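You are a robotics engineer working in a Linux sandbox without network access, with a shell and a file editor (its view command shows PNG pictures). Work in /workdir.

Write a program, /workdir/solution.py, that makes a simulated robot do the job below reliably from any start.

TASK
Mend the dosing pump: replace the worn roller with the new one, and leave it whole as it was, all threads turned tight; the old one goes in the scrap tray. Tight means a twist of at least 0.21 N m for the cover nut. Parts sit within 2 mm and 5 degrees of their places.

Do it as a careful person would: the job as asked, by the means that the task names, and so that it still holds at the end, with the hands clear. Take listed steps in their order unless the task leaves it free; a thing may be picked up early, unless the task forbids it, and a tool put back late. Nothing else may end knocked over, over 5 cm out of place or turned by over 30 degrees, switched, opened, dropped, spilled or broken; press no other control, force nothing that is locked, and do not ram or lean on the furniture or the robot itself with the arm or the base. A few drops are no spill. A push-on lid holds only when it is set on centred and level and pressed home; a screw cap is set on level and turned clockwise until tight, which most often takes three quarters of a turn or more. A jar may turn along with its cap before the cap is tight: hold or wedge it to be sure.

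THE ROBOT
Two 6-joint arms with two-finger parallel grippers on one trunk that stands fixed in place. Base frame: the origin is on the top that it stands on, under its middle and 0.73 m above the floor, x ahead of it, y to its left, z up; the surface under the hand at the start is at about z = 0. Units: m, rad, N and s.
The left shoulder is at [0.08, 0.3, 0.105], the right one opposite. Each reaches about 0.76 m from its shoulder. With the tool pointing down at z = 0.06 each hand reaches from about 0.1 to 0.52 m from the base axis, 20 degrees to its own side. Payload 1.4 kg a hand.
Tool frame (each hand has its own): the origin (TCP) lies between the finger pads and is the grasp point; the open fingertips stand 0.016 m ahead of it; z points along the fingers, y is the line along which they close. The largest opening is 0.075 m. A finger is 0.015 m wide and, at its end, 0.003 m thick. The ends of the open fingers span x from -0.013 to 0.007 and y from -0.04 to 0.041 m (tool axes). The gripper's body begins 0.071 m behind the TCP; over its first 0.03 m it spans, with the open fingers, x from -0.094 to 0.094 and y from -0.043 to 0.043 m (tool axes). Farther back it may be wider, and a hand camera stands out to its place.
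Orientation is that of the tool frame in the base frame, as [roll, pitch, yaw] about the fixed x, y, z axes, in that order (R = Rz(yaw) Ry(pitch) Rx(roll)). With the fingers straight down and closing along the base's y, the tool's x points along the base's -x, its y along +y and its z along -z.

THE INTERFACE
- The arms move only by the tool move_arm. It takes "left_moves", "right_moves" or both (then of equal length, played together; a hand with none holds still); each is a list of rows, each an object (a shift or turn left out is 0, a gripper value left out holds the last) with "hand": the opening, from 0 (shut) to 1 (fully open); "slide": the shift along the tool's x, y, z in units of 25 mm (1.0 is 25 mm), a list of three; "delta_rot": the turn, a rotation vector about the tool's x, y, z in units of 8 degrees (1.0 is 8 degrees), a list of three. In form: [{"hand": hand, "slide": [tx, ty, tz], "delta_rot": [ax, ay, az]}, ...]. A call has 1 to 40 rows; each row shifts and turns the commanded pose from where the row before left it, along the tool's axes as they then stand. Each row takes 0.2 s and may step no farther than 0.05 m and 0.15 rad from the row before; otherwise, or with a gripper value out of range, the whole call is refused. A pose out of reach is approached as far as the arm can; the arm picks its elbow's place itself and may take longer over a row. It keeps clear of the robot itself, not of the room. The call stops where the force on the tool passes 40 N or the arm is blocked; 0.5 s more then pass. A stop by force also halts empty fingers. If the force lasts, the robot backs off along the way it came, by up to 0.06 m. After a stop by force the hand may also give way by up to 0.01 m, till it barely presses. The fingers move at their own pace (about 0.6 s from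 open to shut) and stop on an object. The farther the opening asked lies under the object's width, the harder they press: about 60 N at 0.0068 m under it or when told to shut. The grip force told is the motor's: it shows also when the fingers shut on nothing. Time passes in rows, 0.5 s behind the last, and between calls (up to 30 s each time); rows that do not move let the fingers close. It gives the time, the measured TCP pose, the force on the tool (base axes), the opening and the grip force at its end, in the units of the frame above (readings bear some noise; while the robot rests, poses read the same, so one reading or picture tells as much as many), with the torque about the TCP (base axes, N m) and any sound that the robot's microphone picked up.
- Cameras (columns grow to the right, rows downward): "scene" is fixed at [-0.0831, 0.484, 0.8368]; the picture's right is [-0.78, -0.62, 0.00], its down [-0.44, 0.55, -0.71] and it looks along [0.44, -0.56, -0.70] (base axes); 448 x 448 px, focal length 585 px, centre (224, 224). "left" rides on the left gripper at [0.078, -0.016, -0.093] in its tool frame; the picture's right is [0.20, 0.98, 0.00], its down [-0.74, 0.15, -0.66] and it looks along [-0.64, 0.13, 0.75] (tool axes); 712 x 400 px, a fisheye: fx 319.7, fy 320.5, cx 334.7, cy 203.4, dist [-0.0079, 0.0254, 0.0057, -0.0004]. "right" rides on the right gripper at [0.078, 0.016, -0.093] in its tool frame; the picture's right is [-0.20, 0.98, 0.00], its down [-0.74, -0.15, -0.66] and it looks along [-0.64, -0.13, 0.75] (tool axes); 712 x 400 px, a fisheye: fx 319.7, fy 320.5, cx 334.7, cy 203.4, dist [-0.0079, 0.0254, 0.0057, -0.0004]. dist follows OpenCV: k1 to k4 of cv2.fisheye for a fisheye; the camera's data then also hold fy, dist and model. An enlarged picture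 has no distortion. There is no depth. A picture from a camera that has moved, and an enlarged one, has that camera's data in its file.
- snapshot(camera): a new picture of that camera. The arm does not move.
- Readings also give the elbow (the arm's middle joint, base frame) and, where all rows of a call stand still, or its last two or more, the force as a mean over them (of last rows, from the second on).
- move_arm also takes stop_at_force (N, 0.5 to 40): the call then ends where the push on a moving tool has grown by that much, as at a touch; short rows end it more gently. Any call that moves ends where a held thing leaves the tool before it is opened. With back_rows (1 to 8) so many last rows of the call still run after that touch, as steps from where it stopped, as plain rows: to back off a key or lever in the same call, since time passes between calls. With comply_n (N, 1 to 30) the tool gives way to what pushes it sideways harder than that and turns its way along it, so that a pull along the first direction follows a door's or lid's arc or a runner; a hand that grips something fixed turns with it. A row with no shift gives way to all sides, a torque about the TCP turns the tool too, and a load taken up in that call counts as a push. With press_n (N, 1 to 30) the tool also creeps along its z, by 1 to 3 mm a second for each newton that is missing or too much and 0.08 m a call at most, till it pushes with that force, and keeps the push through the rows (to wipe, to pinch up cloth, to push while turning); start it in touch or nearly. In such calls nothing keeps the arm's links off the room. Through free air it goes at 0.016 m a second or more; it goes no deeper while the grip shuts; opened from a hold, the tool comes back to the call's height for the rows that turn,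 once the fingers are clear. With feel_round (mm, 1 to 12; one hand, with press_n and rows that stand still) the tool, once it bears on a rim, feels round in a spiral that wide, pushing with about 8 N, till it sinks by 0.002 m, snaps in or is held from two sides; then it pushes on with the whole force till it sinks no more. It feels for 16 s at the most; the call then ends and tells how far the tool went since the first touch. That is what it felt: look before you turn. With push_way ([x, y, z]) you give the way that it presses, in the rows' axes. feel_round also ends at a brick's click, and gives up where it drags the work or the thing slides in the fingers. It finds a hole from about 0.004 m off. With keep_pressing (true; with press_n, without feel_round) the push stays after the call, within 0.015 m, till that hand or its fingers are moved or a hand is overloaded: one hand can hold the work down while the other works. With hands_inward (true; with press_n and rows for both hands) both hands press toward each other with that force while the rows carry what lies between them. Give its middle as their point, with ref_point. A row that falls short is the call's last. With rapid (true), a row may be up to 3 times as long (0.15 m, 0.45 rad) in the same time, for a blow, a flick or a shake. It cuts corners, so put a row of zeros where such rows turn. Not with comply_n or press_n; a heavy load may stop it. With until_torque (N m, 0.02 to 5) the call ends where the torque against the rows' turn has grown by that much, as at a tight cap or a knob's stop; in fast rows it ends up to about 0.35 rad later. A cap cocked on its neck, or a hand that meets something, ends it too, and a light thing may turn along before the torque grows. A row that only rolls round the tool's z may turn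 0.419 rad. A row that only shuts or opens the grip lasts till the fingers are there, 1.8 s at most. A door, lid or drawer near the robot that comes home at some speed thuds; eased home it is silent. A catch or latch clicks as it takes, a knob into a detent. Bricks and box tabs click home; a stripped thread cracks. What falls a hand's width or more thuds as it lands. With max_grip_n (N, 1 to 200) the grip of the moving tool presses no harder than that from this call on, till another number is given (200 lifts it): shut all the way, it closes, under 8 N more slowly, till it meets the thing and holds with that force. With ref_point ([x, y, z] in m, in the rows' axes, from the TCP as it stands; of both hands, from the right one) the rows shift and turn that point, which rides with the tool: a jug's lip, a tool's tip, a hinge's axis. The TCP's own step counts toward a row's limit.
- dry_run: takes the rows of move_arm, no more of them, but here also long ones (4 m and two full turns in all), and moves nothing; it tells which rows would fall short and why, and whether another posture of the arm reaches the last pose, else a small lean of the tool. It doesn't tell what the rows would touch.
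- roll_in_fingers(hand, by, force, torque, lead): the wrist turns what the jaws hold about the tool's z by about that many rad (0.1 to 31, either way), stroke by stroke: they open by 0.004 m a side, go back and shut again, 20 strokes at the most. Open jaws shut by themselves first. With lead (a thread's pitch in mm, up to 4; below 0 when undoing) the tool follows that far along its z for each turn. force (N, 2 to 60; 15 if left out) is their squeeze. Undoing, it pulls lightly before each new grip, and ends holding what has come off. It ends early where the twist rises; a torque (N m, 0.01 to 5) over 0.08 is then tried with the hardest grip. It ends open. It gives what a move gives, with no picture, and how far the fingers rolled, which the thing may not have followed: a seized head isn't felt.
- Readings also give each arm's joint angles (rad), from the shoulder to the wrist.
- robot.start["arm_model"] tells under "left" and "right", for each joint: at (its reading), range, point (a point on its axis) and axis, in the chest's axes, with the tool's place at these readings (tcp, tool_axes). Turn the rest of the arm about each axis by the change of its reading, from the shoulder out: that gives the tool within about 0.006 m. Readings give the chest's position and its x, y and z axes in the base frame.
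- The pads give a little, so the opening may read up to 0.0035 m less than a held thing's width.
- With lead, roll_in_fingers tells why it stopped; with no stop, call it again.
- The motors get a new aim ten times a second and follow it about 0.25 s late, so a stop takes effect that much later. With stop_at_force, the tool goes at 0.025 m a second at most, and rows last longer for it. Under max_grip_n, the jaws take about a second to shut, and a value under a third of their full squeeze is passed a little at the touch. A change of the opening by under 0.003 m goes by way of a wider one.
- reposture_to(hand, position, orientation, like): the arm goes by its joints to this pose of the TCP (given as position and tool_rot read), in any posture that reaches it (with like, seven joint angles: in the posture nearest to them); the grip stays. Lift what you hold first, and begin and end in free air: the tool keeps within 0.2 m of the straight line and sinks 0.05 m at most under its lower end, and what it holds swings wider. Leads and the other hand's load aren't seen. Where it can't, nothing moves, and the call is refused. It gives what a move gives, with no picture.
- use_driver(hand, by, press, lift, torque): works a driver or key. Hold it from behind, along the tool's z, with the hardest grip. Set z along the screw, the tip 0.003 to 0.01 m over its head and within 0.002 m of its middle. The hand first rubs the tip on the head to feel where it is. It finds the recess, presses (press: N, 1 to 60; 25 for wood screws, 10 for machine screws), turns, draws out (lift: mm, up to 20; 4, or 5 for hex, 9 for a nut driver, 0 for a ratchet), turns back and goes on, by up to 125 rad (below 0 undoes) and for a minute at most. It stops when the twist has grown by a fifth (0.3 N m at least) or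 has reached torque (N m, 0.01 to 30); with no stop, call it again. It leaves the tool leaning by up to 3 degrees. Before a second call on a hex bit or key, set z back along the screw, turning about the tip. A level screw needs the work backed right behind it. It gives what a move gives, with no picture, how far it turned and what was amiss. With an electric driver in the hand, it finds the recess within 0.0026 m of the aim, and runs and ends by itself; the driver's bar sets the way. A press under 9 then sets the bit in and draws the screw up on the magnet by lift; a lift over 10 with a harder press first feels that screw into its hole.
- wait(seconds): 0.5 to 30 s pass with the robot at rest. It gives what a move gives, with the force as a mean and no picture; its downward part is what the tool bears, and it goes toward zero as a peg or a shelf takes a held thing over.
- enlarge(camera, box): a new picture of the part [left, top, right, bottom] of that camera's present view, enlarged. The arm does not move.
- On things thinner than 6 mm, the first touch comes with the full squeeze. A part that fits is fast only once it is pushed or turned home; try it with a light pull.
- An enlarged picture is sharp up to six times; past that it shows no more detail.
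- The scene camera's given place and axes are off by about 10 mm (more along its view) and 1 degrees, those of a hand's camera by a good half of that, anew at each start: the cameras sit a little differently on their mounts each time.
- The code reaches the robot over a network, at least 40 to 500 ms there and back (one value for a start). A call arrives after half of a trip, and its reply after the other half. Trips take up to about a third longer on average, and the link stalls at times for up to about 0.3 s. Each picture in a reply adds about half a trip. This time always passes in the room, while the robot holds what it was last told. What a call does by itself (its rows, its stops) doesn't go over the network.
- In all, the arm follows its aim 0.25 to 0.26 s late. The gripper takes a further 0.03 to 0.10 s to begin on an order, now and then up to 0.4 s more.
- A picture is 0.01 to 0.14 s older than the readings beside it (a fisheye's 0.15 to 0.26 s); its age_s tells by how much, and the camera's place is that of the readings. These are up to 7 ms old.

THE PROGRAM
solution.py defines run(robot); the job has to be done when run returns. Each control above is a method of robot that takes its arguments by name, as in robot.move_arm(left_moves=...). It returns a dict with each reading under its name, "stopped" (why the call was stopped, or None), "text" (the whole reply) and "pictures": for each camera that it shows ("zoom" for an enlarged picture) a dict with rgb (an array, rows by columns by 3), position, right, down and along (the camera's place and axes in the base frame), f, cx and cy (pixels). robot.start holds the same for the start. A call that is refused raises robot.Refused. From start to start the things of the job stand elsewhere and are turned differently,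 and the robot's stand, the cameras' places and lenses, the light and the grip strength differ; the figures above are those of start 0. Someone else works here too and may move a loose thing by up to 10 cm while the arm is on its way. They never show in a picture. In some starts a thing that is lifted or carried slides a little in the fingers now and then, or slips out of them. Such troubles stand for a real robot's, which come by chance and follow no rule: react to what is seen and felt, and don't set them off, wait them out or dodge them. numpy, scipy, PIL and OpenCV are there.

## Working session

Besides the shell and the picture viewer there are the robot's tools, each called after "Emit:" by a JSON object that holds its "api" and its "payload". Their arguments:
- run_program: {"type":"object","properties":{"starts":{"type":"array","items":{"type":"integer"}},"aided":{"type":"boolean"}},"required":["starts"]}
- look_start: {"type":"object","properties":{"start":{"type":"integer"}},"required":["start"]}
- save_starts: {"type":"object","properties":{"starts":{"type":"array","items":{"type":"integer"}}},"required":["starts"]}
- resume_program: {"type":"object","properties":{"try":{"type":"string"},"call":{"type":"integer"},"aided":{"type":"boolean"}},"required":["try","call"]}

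Start 0 reads:
t: 0.0
left_position: [0.3978, 0.2942, 0.1162]
left_tool_rot: [-3.129, -0.009, -3.14]
left_wrist_force: [0.3, -0.3, 0.8]
left_wrist_torque: [-0.04, 0.0, -0.02]
left_finger_gap: 0.075
left_grasp_force: 0.1
left_joint angles: [0.01, 0.438, 0.0, 1.326, 1.386, 1.559, 0.01]
left_elbow: [0.1918, 0.2989, 0.344]
right_position: [0.3975, -0.294, 0.1216]
right_tool_rot: [3.128, -0.025, 3.141]
right_wrist_force: [-0.4, 0.4, -0.1]
right_wrist_torque: [-0.02, -0.01, 0.01]
right_finger_gap: 0.075
right_grasp_force: 0.0
right_joint angles: [0.01, 0.454, 0.0, 1.285, 1.428, 1.557, 0.009]
right_elbow: [0.1959, -0.299, 0.342]
chest position: [-0.0001, -0.0, 0.1051]
chest axes: [[1.0, 0.0, 0.0], [0.0, 1.0, 0.0], [0.0, 0.0, 1.0]]
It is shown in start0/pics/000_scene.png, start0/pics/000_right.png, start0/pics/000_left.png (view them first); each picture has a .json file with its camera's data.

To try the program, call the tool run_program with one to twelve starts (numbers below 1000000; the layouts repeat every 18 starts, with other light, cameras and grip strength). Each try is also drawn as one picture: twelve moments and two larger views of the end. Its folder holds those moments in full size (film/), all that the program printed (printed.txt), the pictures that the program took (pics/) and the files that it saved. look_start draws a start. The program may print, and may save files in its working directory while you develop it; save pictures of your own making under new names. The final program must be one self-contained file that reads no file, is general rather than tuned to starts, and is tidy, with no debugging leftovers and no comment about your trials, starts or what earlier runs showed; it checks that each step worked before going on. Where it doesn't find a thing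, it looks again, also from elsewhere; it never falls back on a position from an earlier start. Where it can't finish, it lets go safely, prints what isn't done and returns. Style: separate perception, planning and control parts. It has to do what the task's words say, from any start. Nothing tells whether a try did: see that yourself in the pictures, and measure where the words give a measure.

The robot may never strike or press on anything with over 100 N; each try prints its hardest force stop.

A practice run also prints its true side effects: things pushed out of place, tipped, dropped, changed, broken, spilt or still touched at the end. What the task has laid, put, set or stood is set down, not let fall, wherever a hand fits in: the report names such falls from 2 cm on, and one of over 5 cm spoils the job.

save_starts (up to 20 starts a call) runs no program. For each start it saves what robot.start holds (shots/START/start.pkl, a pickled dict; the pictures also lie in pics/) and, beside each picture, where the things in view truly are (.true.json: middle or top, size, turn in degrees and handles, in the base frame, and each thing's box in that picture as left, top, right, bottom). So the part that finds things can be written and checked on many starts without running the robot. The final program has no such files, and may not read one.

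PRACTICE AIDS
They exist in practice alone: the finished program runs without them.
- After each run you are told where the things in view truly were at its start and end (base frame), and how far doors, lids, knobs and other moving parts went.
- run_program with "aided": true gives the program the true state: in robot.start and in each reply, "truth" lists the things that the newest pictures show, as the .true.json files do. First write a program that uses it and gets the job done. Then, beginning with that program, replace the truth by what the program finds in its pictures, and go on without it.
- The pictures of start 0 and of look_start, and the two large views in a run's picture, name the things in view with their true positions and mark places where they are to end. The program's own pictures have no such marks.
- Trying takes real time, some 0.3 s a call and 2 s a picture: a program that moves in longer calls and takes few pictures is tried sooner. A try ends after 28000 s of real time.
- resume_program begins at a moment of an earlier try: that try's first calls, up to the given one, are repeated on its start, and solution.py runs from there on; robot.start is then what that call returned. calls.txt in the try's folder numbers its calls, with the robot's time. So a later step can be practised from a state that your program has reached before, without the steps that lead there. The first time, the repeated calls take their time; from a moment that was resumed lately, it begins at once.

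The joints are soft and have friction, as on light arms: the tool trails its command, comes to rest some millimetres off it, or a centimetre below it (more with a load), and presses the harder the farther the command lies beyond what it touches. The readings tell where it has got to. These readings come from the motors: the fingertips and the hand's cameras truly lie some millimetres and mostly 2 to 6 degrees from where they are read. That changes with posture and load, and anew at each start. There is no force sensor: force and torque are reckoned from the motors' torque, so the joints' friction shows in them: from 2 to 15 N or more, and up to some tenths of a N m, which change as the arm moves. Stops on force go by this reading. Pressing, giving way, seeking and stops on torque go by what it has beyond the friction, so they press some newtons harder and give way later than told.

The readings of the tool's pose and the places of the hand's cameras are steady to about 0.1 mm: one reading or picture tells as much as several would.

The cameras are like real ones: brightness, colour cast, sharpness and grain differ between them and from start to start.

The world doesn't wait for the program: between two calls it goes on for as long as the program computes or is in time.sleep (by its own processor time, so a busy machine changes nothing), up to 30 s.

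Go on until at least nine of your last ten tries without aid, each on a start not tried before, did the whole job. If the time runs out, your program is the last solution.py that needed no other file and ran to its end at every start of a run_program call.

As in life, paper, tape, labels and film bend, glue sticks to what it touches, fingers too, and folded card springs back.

```bash
cd /workdir; ls -laR . | head -50; cat start0/pics/*.json; nproc; free -g; python3 -c "import numpy, scipy, cv2, PIL; print(numpy.__version__, scipy.__version__, cv2.__version__, PIL.__version__)"; pip list 2>/dev/null
```

```text
.:
total 16
drwxr-xr-x  4 agent agent 4096 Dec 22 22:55 .
drwxr-xr-x 22 root  root  4096 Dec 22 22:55 ..
drwxr-xr-x  2 agent agent 4096 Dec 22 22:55 pics
drwxr-xr-x  3 agent agent 4096 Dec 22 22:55 start0

./pics:
total 8
drwxr-xr-x 2 agent agent 4096 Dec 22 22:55 .
drwxr-xr-x 4 agent agent 4096 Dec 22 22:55 ..

./start0:
total 12
drwxr-xr-x 3 agent agent 4096 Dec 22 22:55 .
drwxr-xr-x 4 agent agent 4096 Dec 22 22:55 ..
drwxr-xr-x 2 agent agent 4096 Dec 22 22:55 pics

./start0/pics:
total 1004
drwxr-xr-x 2 agent agent   4096 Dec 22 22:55 .
drwxr-xr-x 3 agent agent   4096 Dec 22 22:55 ..
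-rw-r--r-- 1 agent agent    276 Jan  1  1970 000_left.json
-rw-r--r-- 1 agent agent 377328 Jan  1  1970 000_left.png
-rw-r--r-- 1 agent agent    276 Jan  1  1970 000_right.json
-rw-r--r-- 1 agent agent 299694 Jan  1  1970 000_right.png
-rw-r--r-- 1 agent agent    198 Jan  1  1970 000_scene.json
-rw-r--r-- 1 agent agent 320091 Jan  1  1970 000_scene.png
{"position": [0.3206, 0.2791, 0.2106], "right": [-0.2058, 0.9785, -0.0094], "down": [0.7429, 0.1625, 0.6493], "along": [0.6369, 0.1267, -0.7605], "f": 319.7, "cx": 334.7, "cy": 203.4, "fy": 320.5, "dist": [-0.0079, 0.0254, 0.0057, -0.0004], "model": "fisheye", "age_s": 0.252}{"position": [0.3221, -0.2788, 0.2169], "right": [0.2011, 0.9795, 0.0094], "down": [0.7537, -0.1609, 0.6372], "along": [0.6257, -0.121, -0.7706], "f": 319.7, "cx": 334.7, "cy": 203.4, "fy": 320.5, "dist": [-0.0079, 0.0254, 0.0057, -0.0004], "model": "fisheye", "age_s": 0.258}{"position": [-0.0831, 0.484, 0.8368], "right": [-0.7821, -0.6232, 0.0], "down": [-0.4382, 0.5499, -0.711], "along": [0.4431, -0.5561, -0.7032], "f": 585.3, "cx": 224.0, "cy": 224.0, "age_s": 0.051}2
               total        used        free      shared  buff/cache   available
Mem:               3           0           3           0           0           3
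Swap:              0           0           0
2.3.5 1.16.1 4.12.0 12.3.0
```

View /workdir/start0/pics/000_scene.png

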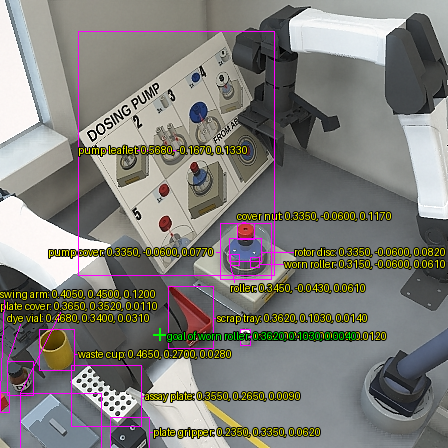

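View /workdir/start0/pics/000_right.png

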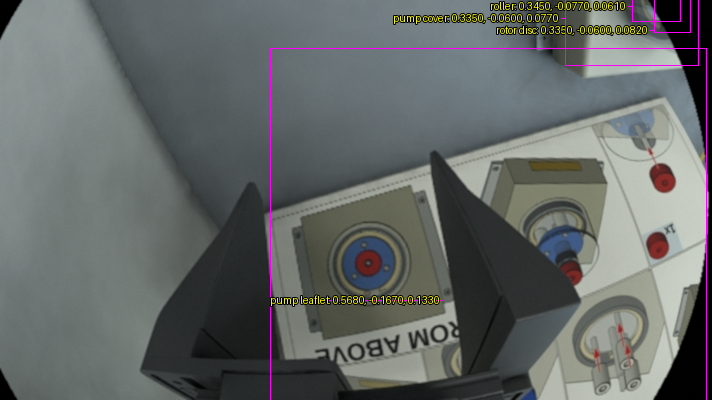

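View /workdir/start0/pics/000_left.png

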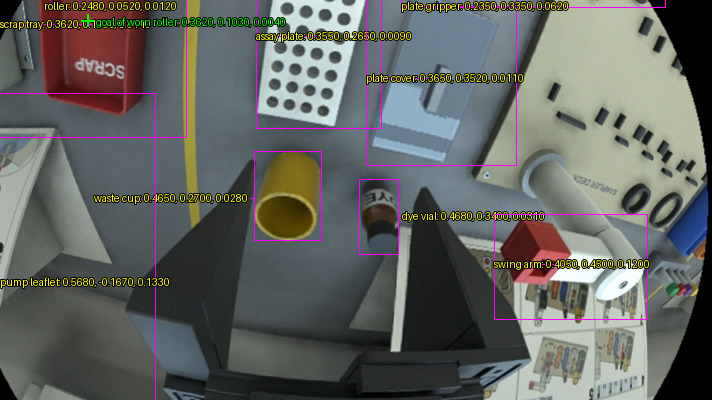

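Emit:
{"api": "save_starts", "payload": {"starts": [0,1,2,3,4,5,6,7,8,9,10,11,12,13,14,15,16,17]}}

```text
shots/0: start.pkl, pics/000_scene.true.json, pics/000_right.true.json, pics/000_left.true.json
shots/1: start.pkl, pics/000_scene.true.json, pics/000_right.true.json, pics/000_left.true.json
shots/2: start.pkl, pics/000_scene.true.json, pics/000_right.true.json, pics/000_left.true.json
shots/3: start.pkl, pics/000_scene.true.json, pics/000_right.true.json, pics/000_left.true.json
shots/4: start.pkl, pics/000_scene.true.json, pics/000_right.true.json, pics/000_left.true.json
shots/5: start.pkl, pics/000_scene.true.json, pics/000_right.true.json, pics/000_left.true.json
shots/6: start.pkl, pics/000_scene.true.json, pics/000_right.true.json, pics/000_left.true.json
shots/7: start.pkl, pics/000_scene.true.json, pics/000_right.true.json, pics/000_left.true.json
shots/8: start.pkl, pics/000_scene.true.json, pics/000_right.true.json, pics/000_left.true.json
shots/9: start.pkl, pics/000_scene.true.json, pics/000_right.true.json, pics/000_left.true.json
shots/10: start.pkl, pics/000_scene.true.json, pics/000_right.true.json, pics/000_left.true.json
shots/11: start.pkl, pics/000_scene.true.json, pics/000_right.true.json, pics/000_left.true.json
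shots/12: start.pkl, pics/000_scene.true.json, pics/000_right.true.json, pics/000_left.true.json
shots/13: start.pkl, pics/000_scene.true.json, pics/000_right.true.json, pics/000_left.true.json
shots/14: start.pkl, pics/000_scene.true.json, pics/000_right.true.json, pics/000_left.true.json
shots/15: start.pkl, pics/000_scene.true.json, pics/000_right.true.json, pics/000_left.true.json
shots/16: start.pkl, pics/000_scene.true.json, pics/000_right.true.json, pics/000_left.true.json
shots/17: start.pkl, pics/000_scene.true.json, pics/000_right.true.json, pics/000_left.true.json
```

```bash
cd /workdir; ls shots/0 shots/0/pics; cat shots/0/pics/000_scene.true.json; echo; python3 -c "
import pickle
d=pickle.load(open('shots/0/start.pkl','rb'))
for k,v in d.items():
    if k=='pictures':
        for c,p in v.items(): print(c,{a:(b.shape if a=='rgb' else b) for a,b in p.items()})
    else: print(k,repr(v))
"
```

```text
shots/0:
pics
start.pkl

shots/0/pics:
000_left.json
000_left.png
000_left.true.json
000_right.json
000_right.png
000_right.true.json
000_scene.json
000_scene.png
000_scene.true.json
{"time_s": 0.0, "things": [{"name": "roller", "centre": [0.248, 0.052, 0.012], "size": [0.016, 0.016, 0.024], "yaw": 102.0, "tilt": 0, "foot_top_z": [0.0, 0.024], "box": [240, 329, 250, 345]}, {"name": "roller", "centre": [0.345, -0.077, 0.061], "size": [0.016, 0.016, 0.024], "yaw": -90.0, "tilt": 0, "foot_top_z": [0.049, 0.073]}, {"name": "roller", "centre": [0.345, -0.043, 0.061], "size": [0.016, 0.016, 0.024], "yaw": -90.0, "tilt": 0, "foot_top_z": [0.049, 0.073], "box": [230, 254, 239, 265]}, {"name": "rotor disc", "centre": [0.335, -0.06, 0.082], "size": [0.055, 0.056, 0.018], "yaw": -90.0, "tilt": 0, "foot_top_z": [0.073, 0.091], "box": [229, 238, 261, 261]}, {"name": "pump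 cover", "centre": [0.335, -0.06, 0.077], "size": [0.089, 0.089, 0.064], "yaw": -90.0, "tilt": 0, "foot_top_z": [0.045, 0.109], "box": [220, 223, 271, 279]}, {"name": "cover nut", "centre": [0.335, -0.06, 0.117], "size": [0.028, 0.028, 0.016], "yaw": -90.0, "tilt": 0, "foot_top_z": [0.109, 0.125], "box": [237, 223, 254, 239]}, {"name": "worn roller", "centre": [0.315, -0.06, 0.061], "size": [0.016, 0.016, 0.024], "yaw": -90.0, "tilt": 0, "foot_top_z": [0.049, 0.073], "box": [250, 257, 259, 267]}, {"name": "scrap", "top": [0.362, 0.103, 0.004], "size": [0.079, 0.104], "yaw": -97.0}, {"name": "waste cup", "centre": [0.465, 0.27, 0.028], "size": [0.044, 0.044, 0.055], "yaw": -90.0, "tilt": 0, "foot_top_z": [0.0, 0.055], "box": [39, 329, 74, 370]}, {"name": "assay plate", "centre": [0.355, 0.265, 0.009], "size": [0.054, 0.108, 0.018], "yaw": -90.0, "tilt": 0, "foot_top_z": [0.0, 0.018], "box": [71, 365, 141, 426]}, {"name": "dye vial", "centre": [0.468, 0.34, 0.031], "size": [0.028, 0.028, 0.062], "yaw": -90.0, "tilt": 0, "foot_top_z": [0.0, 0.062], "box": [7, 361, 33, 395]}, {"name": "plate cover", "centre": [0.365, 0.352, 0.011], "size": [0.059, 0.113, 0.022], "yaw": -90.0, "tilt": 0, "foot_top_z": [0.0, 0.022], "box": [20, 393, 101, 448]}, {"name": "swing arm", "centre": [0.405, 0.45, 0.12], "handles": [[0.405, 0.433, 0.118]], "moves": "turns", "axis": [0.0, 0.0, -1.0], "pivot": [0.405, 0.475, 0.13], "now": 0.0, "shut_open": [0.0, 90.0], "box": [0, 392, 9, 412]}, {"name": "plate gripper", "centre": [0.235, 0.335, 0.062], "size": [0.064, 0.07, 0.104], "yaw": 90.0, "tilt": 3, "foot_top_z": [0.008, 0.115], "box": [110, 417, 149, 448]}, {"name": "pump leaflet", "centre": [0.568, -0.167, 0.133], "size": [0.42, 0.193, 0.265], "yaw": -85.0, "tilt": 0, "foot_top_z": [0.0, 0.265],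 "box": [78, 31, 274, 275]}, {"name": "scrap tray", "centre": [0.362, 0.103, 0.014], "size": [0.085, 0.11, 0.028], "yaw": -97.0, "tilt": 0, "foot_top_z": [0.0, 0.028], "box": [168, 286, 213, 348]}]}
stopped None
text 't: 0.0\nleft_position: [0.3978, 0.2942, 0.1162]\nleft_tool_rot: [-3.129, -0.009, -3.14]\nleft_wrist_force: [0.3, -0.3, 0.8]\nleft_wrist_torque: [-0.04, 0.0, -0.02]\nleft_finger_gap: 0.075\nleft_grasp_force: 0.1\nleft_joint angles: [0.01, 0.438, 0.0, 1.326, 1.386, 1.559, 0.01]\nleft_elbow: [0.1918, 0.2989, 0.344]\nright_position: [0.3975, -0.294, 0.1216]\nright_tool_rot: [3.128, -0.025, 3.141]\nright_wrist_force: [-0.4, 0.4, -0.1]\nright_wrist_torque: [-0.02, -0.01, 0.01]\nright_finger_gap: 0.075\nright_grasp_force: 0.0\nright_joint angles: [0.01, 0.454, 0.0, 1.285, 1.428, 1.557, 0.009]\nright_elbow: [0.1959, -0.299, 0.342]\nchest position: [-0.0001, -0.0, 0.1051]\nchest axes: [[1.0, 0.0, 0.0], [0.0, 1.0, 0.0], [0.0, 0.0, 1.0]]'
t 0.0
left_position [0.3978, 0.2942, 0.1162]
left_tool_rot [-3.129, -0.009, -3.14]
left_wrist_force [0.3, -0.3, 0.8]
left_wrist_torque [-0.04, 0.0, -0.02]
left_finger_gap 0.075
left_grasp_force 0.1
left_joint angles [0.01, 0.438, 0.0, 1.326, 1.386, 1.559, 0.01]
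left_elbow [0.1918, 0.2989, 0.344]
right_position [0.3975, -0.294, 0.1216]
right_tool_rot [3.128, -0.025, 3.141]
right_wrist_force [-0.4, 0.4, -0.1]
right_wrist_torque [-0.02, -0.01, 0.01]
right_finger_gap 0.075
right_grasp_force 0.0
right_joint angles [0.01, 0.454, 0.0, 1.285, 1.428, 1.557, 0.009]
right_elbow [0.1959, -0.299, 0.342]
chest position [-0.0001, -0.0, 0.1051]
chest axes [[1.0, 0.0, 0.0], [0.0, 1.0, 0.0], [0.0, 0.0, 1.0]]
scene {'position': array([-0.0831,  0.484 ,  0.8368]), 'right': array([-0.7821, -0.6232,  0.    ]), 'down': array([-0.4382,  0.5499, -0.711 ]), 'along': array([ 0.4431, -0.5561, -0.7032]), 'f': 585.3, 'cx': 224.0, 'cy': 224.0, 'age_s': 0.051, 'rgb': (448, 448, 3)}
right {'position': array([ 0.3221, -0.2788,  0.2169]), 'right': array([0.2011, 0.9795, 0.0094]), 'down': array([ 0.7537, -0.1609,  0.6372]), 'along': array([ 0.6257, -0.121 , -0.7706]), 'f': 319.7, 'cx': 334.7, 'cy': 203.4, 'fy': 320.5, 'dist': array([-0.0079,  0.0254,  0.0057, -0.0004]), 'model': 'fisheye', 'age_s': 0.258, 'rgb': (400, 712, 3)}
left {'position': array([0.3206, 0.2791, 0.2106]), 'right': array([-0.2058,  0.9785, -0.0094]), 'down': array([0.7429, 0.1625, 0.6493]), 'along': array([ 0.6369,  0.1267, -0.7605]), 'f': 319.7, 'cx': 334.7, 'cy': 203.4, 'fy': 320.5, 'dist': array([-0.0079,  0.0254,  0.0057, -0.0004]), 'model': 'fisheye', 'age_s': 0.252, 'rgb': (400, 712, 3)}
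arm_model {'left': {'at': [0.00977, 0.43773, 0.0, 1.3261, 1.38579, 1.55875, 0.01117], 'range': [[-2.58309, 3.01942], [-1.53589, 2.05949], [0.0, 0.0], [0.03491, 3.05433], [-1.53589, 1.53589], [0.03491, 3.10669], [-2.05949, 2.05949]], 'point': [[0.06, 0.3, -0.0409], [0.08, 0.2998, 0.0], [0.08, 0.2998, 0.0], [0.1919, 0.2987, 0.2391], [0.4438, 0.2962, 0.251], [0.4827, 0.2959, 0.1767], [0.443, 0.2958, 0.1417]], 'axis': [[0.0, 0.0, -1.0], [0.0097, 1.0, 0.0], [0.0, 0.0, 0.0], [0.0097, 1.0, 0.0], [0.0097, 1.0, 0.0], [0.9999, -0.0097, -0.008], [0.0082, 0.0119, 0.9999]], 'slides': [False, False, False, False, False, False, False], 'tcp': [0.3979, 0.2942, 0.0111], 'tool_axes': [[-1.0, -0.0015, 0.0082], [-0.0016, 0.9999, -0.0119], [-0.0082, -0.0119, -0.9999]]}, 'right': {'at': [0.00977, 0.45396, 0.0, 1.28386, 1.42733, 1.55683, 0.00908], 'range': [[-2.58309, 3.01942], [-1.53589, 2.05949], [0.0, 0.0], [0.03491, 3.05433], [-1.53589, 1.53589], [0.03491, 3.10669], [-2.05949, 2.05949]], 'point': [[0.06, -0.3, -0.0409], [0.08, -0.2998, 0.0], [0.08, -0.2998, 0.0], [0.1957, -0.2987, 0.2373], [0.4473, -0.2962, 0.2558], [0.485, -0.2959, 0.1808], [0.4447, -0.2958, 0.1465]], 'axis': [[0.0, 0.0, 1.0], [-0.0098, 1.0, 0.0], [0.0, 0.0, 0.0], [-0.0098, 1.0, 0.0], [-0.0098, 1.0, 0.0], [-0.9997, -0.0097, 0.0235], [-0.0237, 0.0138, -0.9996]], 'slides': [False, False, False, False, False, False, False], 'tcp': [0.3976, -0.294, 0.0166], 'tool_axes': [[-0.9997, -0.0007, 0.0237], [-0.0003, 0.9999, 0.0138], [-0.0237, 0.0138, -0.9996]]}}
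```

```bash
cd /workdir; mkdir -p dev; cat > dev/ov.py <<'E'
import pickle,json,numpy as np,cv2
from PIL import Image
ims=[]
for s in range(18):
    d=pickle.load(open(f'shots/{s}/start.pkl','rb'))
    T={}
    for c in ('scene','left','right'):
        for t in json.load(open(f'shots/{s}/pics/000_{c}.true.json'))['things']:
            T[(t['name'],tuple(t.get('centre',t.get('top'))))]=t
    print('---',s,d['left_position'],d['right_position'],d['pictures']['scene']['position'],d['pictures']['scene']['along'],d['pictures']['scene']['f'])
    print('  ',[(k[0],k[1],t.get('yaw'),t.get('size') if k[0] in('pump cover','rotor disc','cover nut','worn roller') and s<4 else '') for k,t in T.items() if any(w in k[0] for w in('roller','pump','scrap tray','nut','rotor'))])
    print('   other:',[(k[0],k[1][:2]) for k,t in T.items() if not any(w in k[0] for w in('roller','pump','scrap','nut','rotor'))])
    ims.append(d['pictures']['scene']['rgb'])
for j in range(2):
    Image.fromarray(np.vstack([np.hstack(ims[j*9+i*3:j*9+i*3+3]) for i in range(3)])).save(f'dev/ov{j}.png')
E
python3 dev/ov.py
```

```text
--- 0 [0.3978, 0.2942, 0.1162] [0.3975, -0.294, 0.1216] [-0.0831  0.484   0.8368] [ 0.4431 -0.5561 -0.7032] 585.3
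   [('roller', (0.248, 0.052, 0.012), 102.0, ''), ('roller', (0.345, -0.077, 0.061), -90.0, ''), ('roller', (0.345, -0.043, 0.061), -90.0, ''), ('rotor disc', (0.335, -0.06, 0.082), -90.0, [0.055, 0.056, 0.018]), ('pump cover', (0.335, -0.06, 0.077), -90.0, [0.089, 0.089, 0.064]), ('cover nut', (0.335, -0.06, 0.117), -90.0, [0.028, 0.028, 0.016]), ('worn roller', (0.315, -0.06, 0.061), -90.0, [0.016, 0.016, 0.024]), ('pump leaflet', (0.568, -0.167, 0.133), -85.0, ''), ('scrap tray', (0.362, 0.103, 0.014), -97.0, '')]
   other: [('waste cup', (0.465, 0.27)), ('assay plate', (0.355, 0.265)), ('dye vial', (0.468, 0.34)), ('plate cover', (0.365, 0.352)), ('swing arm', (0.405, 0.45)), ('plate gripper', (0.235, 0.335))]
--- 1 [0.3981, 0.2942, 0.1292] [0.3943, -0.295, 0.1279] [-0.0127  0.3642  0.8222] [ 0.3979 -0.495  -0.7724] 575.5
   [('roller', (0.421, -0.074, 0.012), -43.0, ''), ('roller', (0.345, -0.077, 0.061), -90.0, ''), ('roller', (0.345, -0.043, 0.061), -90.0, ''), ('rotor disc', (0.335, -0.06, 0.082), -90.0, [0.055, 0.056, 0.018]), ('pump cover', (0.335, -0.06, 0.077), -90.0, [0.089, 0.089, 0.064]), ('cover nut', (0.335, -0.06, 0.117), -90.0, [0.028, 0.028, 0.016]), ('worn roller', (0.315, -0.06, 0.061), -90.0, [0.016, 0.016, 0.024]), ('scrap tray', (0.378, 0.1, 0.014), -88.0, ''), ('pump leaflet', (0.556, 0.017, 0.133), -89.0, '')]
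   other: [('waste cup', (0.465, 0.27)), ('assay plate', (0.355, 0.265)), ('dye vial', (0.468, 0.34)), ('plate cover', (0.365, 0.352)), ('swing arm', (0.405, 0.45)), ('plate gripper', (0.235, 0.335))]
--- 2 [0.3983, 0.295, 0.1278] [0.3971, -0.2944, 0.1273] [-0.4352  0.6398  0.8809] [ 0.6022 -0.5487 -0.5799] 615.4
   [('roller', (0.333, -0.248, 0.012), 76.0, ''), ('roller', (0.295, -0.127, 0.061), -90.0, ''), ('roller', (0.295, -0.093, 0.061), -90.0, ''), ('rotor disc', (0.285, -0.11, 0.082), -90.0, [0.055, 0.056, 0.018]), ('pump cover', (0.285, -0.11, 0.077), -90.0, [0.089, 0.089, 0.064]), ('cover nut', (0.285, -0.11, 0.117), -90.0, [0.028, 0.028, 0.016]), ('worn roller', (0.265, -0.11, 0.061), -90.0, [0.016, 0.016, 0.024]), ('pump leaflet', (0.509, -0.088, 0.133), -86.0, ''), ('scrap tray', (0.286, 0.081, 0.014), -124.0, '')]
   other: [('dye vial', (0.418, 0.29)), ('swing arm', (0.355, 0.4)), ('waste cup', (0.415, 0.22)), ('plate cover', (0.315, 0.302)), ('assay plate', (0.305, 0.215)), ('plate gripper', (0.185, 0.285))]
--- 3 [0.3882, 0.2201, 0.1264] [0.3993, -0.2952, 0.1234] [-0.0873  0.4473  0.7942] [ 0.3542 -0.5977 -0.7192] 505.4
   [('roller', (0.38, 0.0, 0.012), -35.0, ''), ('roller', (0.345, -0.127, 0.061), -90.0, ''), ('roller', (0.345, -0.093, 0.061), -90.0, ''), ('rotor disc', (0.335, -0.11, 0.082), -90.0, [0.055, 0.056, 0.018]), ('pump cover', (0.335, -0.11, 0.077), -90.0, [0.089, 0.089, 0.064]), ('cover nut', (0.335, -0.11, 0.117), -90.0, [0.028, 0.028, 0.016]), ('worn roller', (0.315, -0.11, 0.061), -90.0, [0.016, 0.016, 0.024]), ('pump leaflet', (0.576, -0.09, 0.133), -96.0, ''), ('scrap tray', (0.138, 0.035, 0.014), -71.0, '')]
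   other: [('assay plate', (0.355, 0.215)), ('waste cup', (0.465, 0.22)), ('plate cover', (0.365, 0.302)), ('dye vial', (0.468, 0.29)), ('plate gripper', (0.235, 0.285)), ('swing arm', (0.405, 0.4))]
--- 4 [0.3991, 0.2944, 0.1252] [0.3974, -0.2948, 0.1203] [-0.3492  0.4999  0.6145] [ 0.6754 -0.5445 -0.4973] 507.1
   [('roller', (0.252, 0.011, 0.012), 112.0, ''), ('roller', (0.295, -0.127, 0.061), -90.0, ''), ('roller', (0.295, -0.093, 0.061), -90.0, ''), ('rotor disc', (0.285, -0.11, 0.082), -90.0, ''), ('pump cover', (0.285, -0.11, 0.077), -90.0, ''), ('cover nut', (0.285, -0.11, 0.117), -90.0, ''), ('worn roller', (0.265, -0.11, 0.061), -90.0, ''), ('pump leaflet', (0.508, -0.073, 0.133), -79.0, '')]
   other: [('dye vial', (0.418, 0.29)), ('swing arm', (0.355, 0.4)), ('waste cup', (0.415, 0.22)), ('plate cover', (0.315, 0.302)), ('assay plate', (0.305, 0.215)), ('plate gripper', (0.185, 0.285)), ('deck leaflet', (0.544, 0.532))]
--- 5 [0.3969, 0.2949, 0.1159] [0.3979, -0.2951, 0.1213] [-0.0478  0.0177  0.9658] [ 0.3336 -0.0122 -0.9426] 583.0
   [('roller', (0.251, 0.046, 0.012), 88.0, ''), ('roller', (0.345, -0.077, 0.061), -90.0, ''), ('rotor disc', (0.335, -0.06, 0.082), -90.0, ''), ('pump cover', (0.335, -0.06, 0.077), -90.0, ''), ('cover nut', (0.335, -0.06, 0.117), -90.0, ''), ('worn roller', (0.315, -0.06, 0.061), -90.0, ''), ('scrap tray', (0.311, 0.159, 0.014), -80.0, ''), ('pump leaflet', (0.511, -0.113, 0.133), -93.0, '')]
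   other: [('assay plate', (0.355, 0.265)), ('waste cup', (0.465, 0.27)), ('dye vial', (0.468, 0.34)), ('plate cover', (0.365, 0.352)), ('swing arm', (0.405, 0.45)), ('plate gripper', (0.235, 0.335)), ('deck leaflet', (0.594, 0.582))]
--- 6 [0.3882, 0.2201, 0.1254] [0.3984, -0.2949, 0.1206] [-0.4747  0.6842  0.8774] [ 0.5956 -0.5749 -0.561 ] 615.4
   [('roller', (0.381, -0.038, 0.012), 102.0, ''), ('roller', (0.345, -0.177, 0.061), -90.0, ''), ('roller', (0.345, -0.143, 0.061), -90.0, ''), ('rotor disc', (0.335, -0.16, 0.082), -90.0, ''), ('pump cover', (0.335, -0.16, 0.077), -90.0, ''), ('cover nut', (0.335, -0.16, 0.117), -90.0, ''), ('worn roller', (0.315, -0.16, 0.061), -90.0, ''), ('pump leaflet', (0.584, -0.232, 0.133), -78.0, ''), ('scrap tray', (0.19, 0.069, 0.014), -152.0, '')]
   other: [('plate cover', (0.365, 0.252)), ('dye vial', (0.468, 0.24)), ('swing arm', (0.405, 0.35)), ('assay plate', (0.355, 0.165)), ('waste cup', (0.465, 0.17)), ('plate gripper', (0.235, 0.235))]
--- 7 [0.3986, 0.2948, 0.1258] [0.3991, -0.295, 0.1253] [-0.0481  0.8863  0.9291] [ 0.2535 -0.7538 -0.6062] 615.4
   [('roller', (0.233, -0.009, 0.012), -62.0, ''), ('roller', (0.295, -0.127, 0.061), -90.0, ''), ('rotor disc', (0.285, -0.11, 0.082), -90.0, ''), ('pump cover', (0.285, -0.11, 0.077), -90.0, ''), ('cover nut', (0.285, -0.11, 0.117), -90.0, ''), ('worn roller', (0.265, -0.11, 0.061), -90.0, ''), ('pump leaflet', (0.52, -0.202, 0.133), -100.0, ''), ('scrap tray', (0.254, 0.106, 0.014), 76.0, '')]
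   other: [('dye vial', (0.418, 0.29)), ('swing arm', (0.355, 0.4)), ('waste cup', (0.415, 0.22)), ('plate cover', (0.315, 0.302)), ('assay plate', (0.305, 0.215)), ('plate gripper', (0.185, 0.285)), ('deck leaflet', (0.544, 0.532))]
--- 8 [0.3994, 0.2957, 0.1134] [0.3951, -0.2942, 0.1235] [-0.0177  0.0827  1.0071] [ 0.2583 -0.0867 -0.9622] 596.1
   [('roller', (0.16, -0.033, 0.012), 40.0, ''), ('roller', (0.345, -0.077, 0.061), -90.0, ''), ('rotor disc', (0.335, -0.06, 0.082), -90.0, ''), ('pump cover', (0.335, -0.06, 0.077), -90.0, ''), ('cover nut', (0.335, -0.06, 0.117), -90.0, ''), ('worn roller', (0.315, -0.06, 0.061), -90.0, ''), ('scrap tray', (0.25, 0.159, 0.014), 68.0, ''), ('pump leaflet', (0.519, -0.04, 0.133), -94.0, '')]
   other: [('waste cup', (0.465, 0.27)), ('assay plate', (0.355, 0.265)), ('dye vial', (0.468, 0.34)), ('plate cover', (0.365, 0.352)), ('swing arm', (0.405, 0.45)), ('plate gripper', (0.235, 0.335)), ('deck leaflet', (0.594, 0.582))]
--- 9 [0.4002, 0.2954, 0.1144] [0.3987, -0.2951, 0.1199] [-0.1017 -0.0393  0.9637] [ 0.3777  0.0801 -0.9225] 615.4
   [('roller', (0.22, 0.081, 0.012), 32.0, ''), ('roller', (0.345, -0.077, 0.061), -90.0, ''), ('rotor disc', (0.335, -0.06, 0.082), -90.0, ''), ('pump cover', (0.335, -0.06, 0.077), -90.0, ''), ('cover nut', (0.335, -0.06, 0.117), -90.0, ''), ('worn roller', (0.315, -0.06, 0.061), -90.0, ''), ('scrap tray', (0.329, 0.12, 0.014), -86.0, ''), ('pump leaflet', (0.515, 0.011, 0.133), -90.0, '')]
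   other: [('waste cup', (0.465, 0.27)), ('assay plate', (0.355, 0.265)), ('dye vial', (0.468, 0.34)), ('plate cover', (0.365, 0.352)), ('swing arm', (0.405, 0.45)), ('plate gripper', (0.235, 0.335)), ('deck leaflet', (0.594, 0.582))]
--- 10 [0.3975, 0.2942, 0.1284] [0.3966, -0.2947, 0.1237] [-0.1761  0.4554  0.7484] [ 0.4597 -0.6024 -0.6525] 615.4
   [('roller', (0.343, -0.229, 0.012), 93.0, ''), ('roller', (0.295, -0.127, 0.061), -90.0, ''), ('roller', (0.295, -0.093, 0.061), -90.0, ''), ('rotor disc', (0.285, -0.11, 0.082), -90.0, ''), ('pump cover', (0.285, -0.11, 0.077), -90.0, ''), ('cover nut', (0.285, -0.11, 0.117), -90.0, ''), ('worn roller', (0.265, -0.11, 0.061), -90.0, ''), ('pump leaflet', (0.549, -0.095, 0.133), -85.0, ''), ('scrap tray', (0.256, 0.074, 0.014), -63.0, '')]
   other: [('dye vial', (0.418, 0.29)), ('swing arm', (0.355, 0.4)), ('waste cup', (0.415, 0.22)), ('plate cover', (0.315, 0.302)), ('assay plate', (0.305, 0.215)), ('deck leaflet', (0.544, 0.532))]
--- 11 [0.3979, 0.2953, 0.1152] [0.3987, -0.2952, 0.1204] [-0.1153  0.4209  0.8709] [ 0.3468 -0.4996 -0.7938] 611.1
   [('roller', (0.357, 0.082, 0.012), 41.0, ''), ('roller', (0.295, -0.043, 0.061), -90.0, ''), ('rotor disc', (0.285, -0.06, 0.082), -90.0, ''), ('pump cover', (0.285, -0.06, 0.077), -90.0, ''), ('cover nut', (0.285, -0.06, 0.117), -90.0, ''), ('worn roller', (0.265, -0.06, 0.061), -90.0, ''), ('pump leaflet', (0.516, -0.108, 0.133), -92.0, ''), ('scrap tray', (0.147, 0.11, 0.014), -102.0, '')]
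   other: [('waste cup', (0.415, 0.27)), ('dye vial', (0.418, 0.34)), ('assay plate', (0.305, 0.265)), ('plate cover', (0.315, 0.352)), ('swing arm', (0.355, 0.45)), ('plate gripper', (0.185, 0.335)), ('deck leaflet', (0.544, 0.582))]
--- 12 [0.3978, 0.2951, 0.116] [0.3995, -0.2952, 0.1208] [-0.0384  0.4239  0.8895] [ 0.3541 -0.5224 -0.7757] 615.4
   [('roller', (0.335, 0.071, 0.012), -64.0, ''), ('roller', (0.345, -0.077, 0.061), -90.0, ''), ('roller', (0.345, -0.043, 0.061), -90.0, ''), ('rotor disc', (0.335, -0.06, 0.082), -90.0, ''), ('pump cover', (0.335, -0.06, 0.077), -90.0, ''), ('cover nut', (0.335, -0.06, 0.117), -90.0, ''), ('worn roller', (0.315, -0.06, 0.061), -90.0, ''), ('pump leaflet', (0.561, -0.106, 0.133), -93.0, '')]
   other: [('waste cup', (0.465, 0.27)), ('assay plate', (0.355, 0.265)), ('dye vial', (0.468, 0.34)), ('plate cover', (0.365, 0.352)), ('swing arm', (0.405, 0.45)), ('plate gripper', (0.235, 0.335)), ('deck leaflet', (0.594, 0.582))]
--- 13 [0.3997, 0.2944, 0.106] [0.398, -0.2952, 0.1263] [-0.1274  0.4779  0.7554] [ 0.42   -0.5983 -0.6824] 575.0
   [('roller', (0.345, -0.185, 0.012), -131.0, ''), ('roller', (0.345, -0.077, 0.061), -90.0, ''), ('roller', (0.345, -0.043, 0.061), -90.0, ''), ('rotor disc', (0.335, -0.06, 0.082), -90.0, ''), ('pump cover', (0.335, -0.06, 0.077), -90.0, ''), ('cover nut', (0.335, -0.06, 0.117), -90.0, ''), ('worn roller', (0.315, -0.06, 0.061), -90.0, ''), ('scrap tray', (0.23, 0.129, 0.014), 177.0, ''), ('pump leaflet', (0.569, -0.047, 0.133), -74.0, '')]
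   other: [('waste cup', (0.465, 0.27)), ('assay plate', (0.355, 0.265)), ('dye vial', (0.468, 0.34)), ('plate cover', (0.365, 0.352)), ('swing arm', (0.405, 0.45)), ('plate gripper', (0.235, 0.335))]
--- 14 [0.3979, 0.2947, 0.1158] [0.3988, -0.2947, 0.1208] [-0.4496  0.724   0.9304] [ 0.595  -0.5392 -0.596 ] 615.4
   [('roller', (0.227, -0.06, 0.012), -123.0, ''), ('roller', (0.345, -0.077, 0.061), -90.0, ''), ('roller', (0.345, -0.043, 0.061), -90.0, ''), ('rotor disc', (0.335, -0.06, 0.082), -90.0, ''), ('pump cover', (0.335, -0.06, 0.077), -90.0, ''), ('cover nut', (0.335, -0.06, 0.117), -90.0, ''), ('worn roller', (0.315, -0.06, 0.061), -90.0, ''), ('pump leaflet', (0.561, -0.203, 0.133), -90.0, ''), ('scrap tray', (0.2, 0.102, 0.014), 166.0, '')]
   other: [('waste cup', (0.465, 0.27)), ('assay plate', (0.355, 0.265)), ('dye vial', (0.468, 0.34)), ('plate cover', (0.365, 0.352)), ('swing arm', (0.405, 0.45)), ('plate gripper', (0.235, 0.335))]
--- 15 [0.398, 0.2946, 0.1115] [0.4007, -0.2945, 0.1213] [-0.1055  0.3393  0.8609] [ 0.4192 -0.4575 -0.7842] 507.7
   [('roller', (0.194, -0.103, 0.012), -25.0, ''), ('roller', (0.345, -0.077, 0.061), -90.0, ''), ('rotor disc', (0.335, -0.06, 0.082), -90.0, ''), ('pump cover', (0.335, -0.06, 0.077), -90.0, ''), ('cover nut', (0.335, -0.06, 0.117), -90.0, ''), ('worn roller', (0.315, -0.06, 0.061), -90.0, ''), ('scrap tray', (0.356, 0.143, 0.014), 24.0, ''), ('pump leaflet', (0.565, -0.007, 0.133), -94.0, '')]
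   other: [('assay plate', (0.355, 0.265)), ('waste cup', (0.465, 0.27)), ('dye vial', (0.468, 0.34)), ('plate cover', (0.365, 0.352)), ('swing arm', (0.405, 0.45)), ('plate gripper', (0.235, 0.335)), ('deck leaflet', (0.594, 0.582))]
--- 16 [0.3966, 0.2948, 0.1162] [0.3986, -0.2945, 0.1216] [-0.3063  0.3923  0.6705] [ 0.6734 -0.4982 -0.5461] 615.4
   [('roller', (0.215, 0.082, 0.012), -96.0, ''), ('roller', (0.345, -0.077, 0.061), -90.0, ''), ('roller', (0.345, -0.043, 0.061), -90.0, ''), ('rotor disc', (0.335, -0.06, 0.082), -90.0, ''), ('pump cover', (0.335, -0.06, 0.077), -90.0, ''), ('cover nut', (0.335, -0.06, 0.117), -90.0, ''), ('worn roller', (0.315, -0.06, 0.061), -90.0, ''), ('scrap tray', (0.326, 0.104, 0.014), -55.0, ''), ('pump leaflet', (0.579, -0.04, 0.133), -82.0, '')]
   other: [('assay plate', (0.355, 0.265)), ('waste cup', (0.465, 0.27)), ('dye vial', (0.468, 0.34)), ('plate cover', (0.365, 0.352)), ('swing arm', (0.405, 0.45)), ('plate gripper', (0.235, 0.335))]
--- 17 [0.3971, 0.2953, 0.1159] [0.3986, -0.2942, 0.1208] [-0.1188  0.0554  1.2578] [ 0.3508 -0.0354 -0.9358] 615.4
   [('roller', (0.425, -0.001, 0.012), -103.0, ''), ('roller', (0.345, -0.077, 0.061), -90.0, ''), ('rotor disc', (0.335, -0.06, 0.082), -90.0, ''), ('pump cover', (0.335, -0.06, 0.077), -90.0, ''), ('cover nut', (0.335, -0.06, 0.117), -90.0, ''), ('worn roller', (0.315, -0.06, 0.061), -90.0, ''), ('scrap tray', (0.316, 0.108, 0.014), -98.0, ''), ('pump leaflet', (0.568, -0.009, 0.133), -86.0, '')]
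   other: [('assay plate', (0.355, 0.265)), ('waste cup', (0.465, 0.27)), ('dye vial', (0.468, 0.34)), ('plate cover', (0.365, 0.352)), ('swing arm', (0.405, 0.45)), ('plate gripper', (0.235, 0.335)), ('deck leaflet', (0.594, 0.582))]
```

View /workdir/dev/ov0.png

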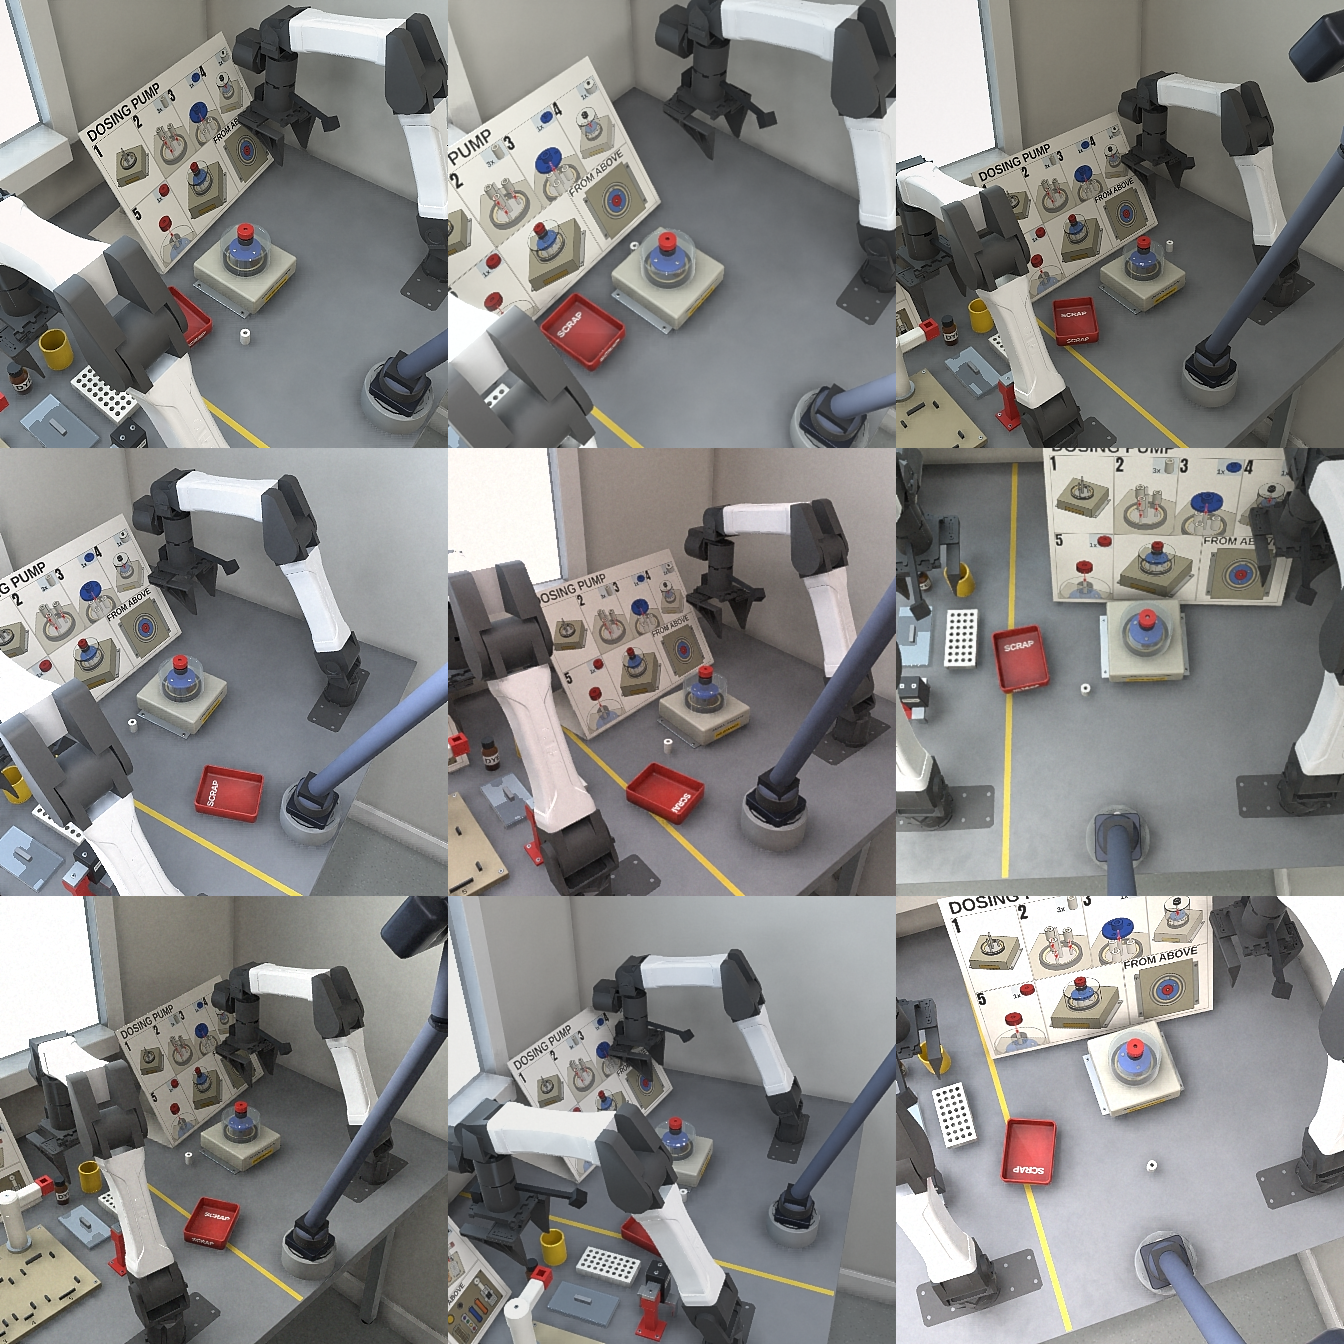

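View /workdir/dev/ov1.png

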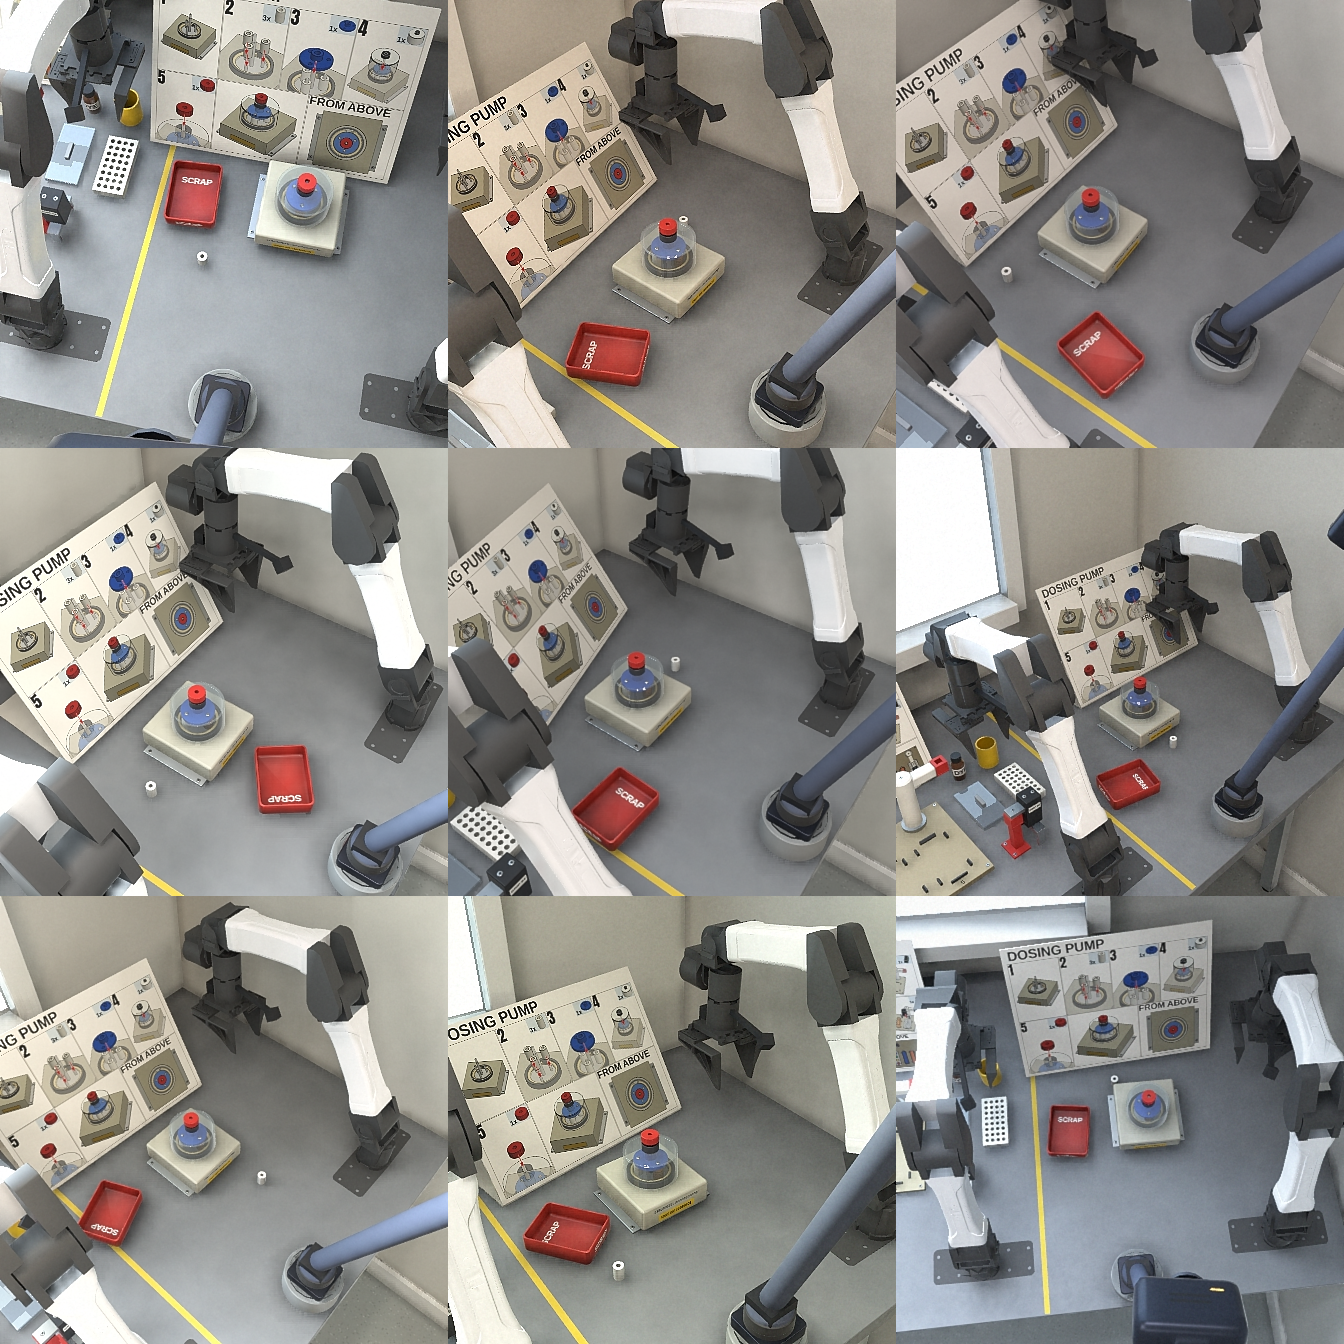

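```bash
cd /workdir; cat > solution.py <<'E'
import numpy as np, pickle
from PIL import Image
def run(robot):
    print([m for m in dir(robot) if not m.startswith('_')])
    boxes=[[150,0,300,150],[280,0,440,160],[150,70,300,220],[280,70,420,210],[250,160,350,260],[270,165,335,230],[185,240,220,275]]
    for i,b in enumerate(boxes):
        r=robot.enlarge(camera='scene',box=b)
        p=r['pictures']['zoom']
        print({a:(b.shape if a=='rgb' else b) for a,b in p.items()})
        print(r['text'])
E
```

```text
(no output)
```

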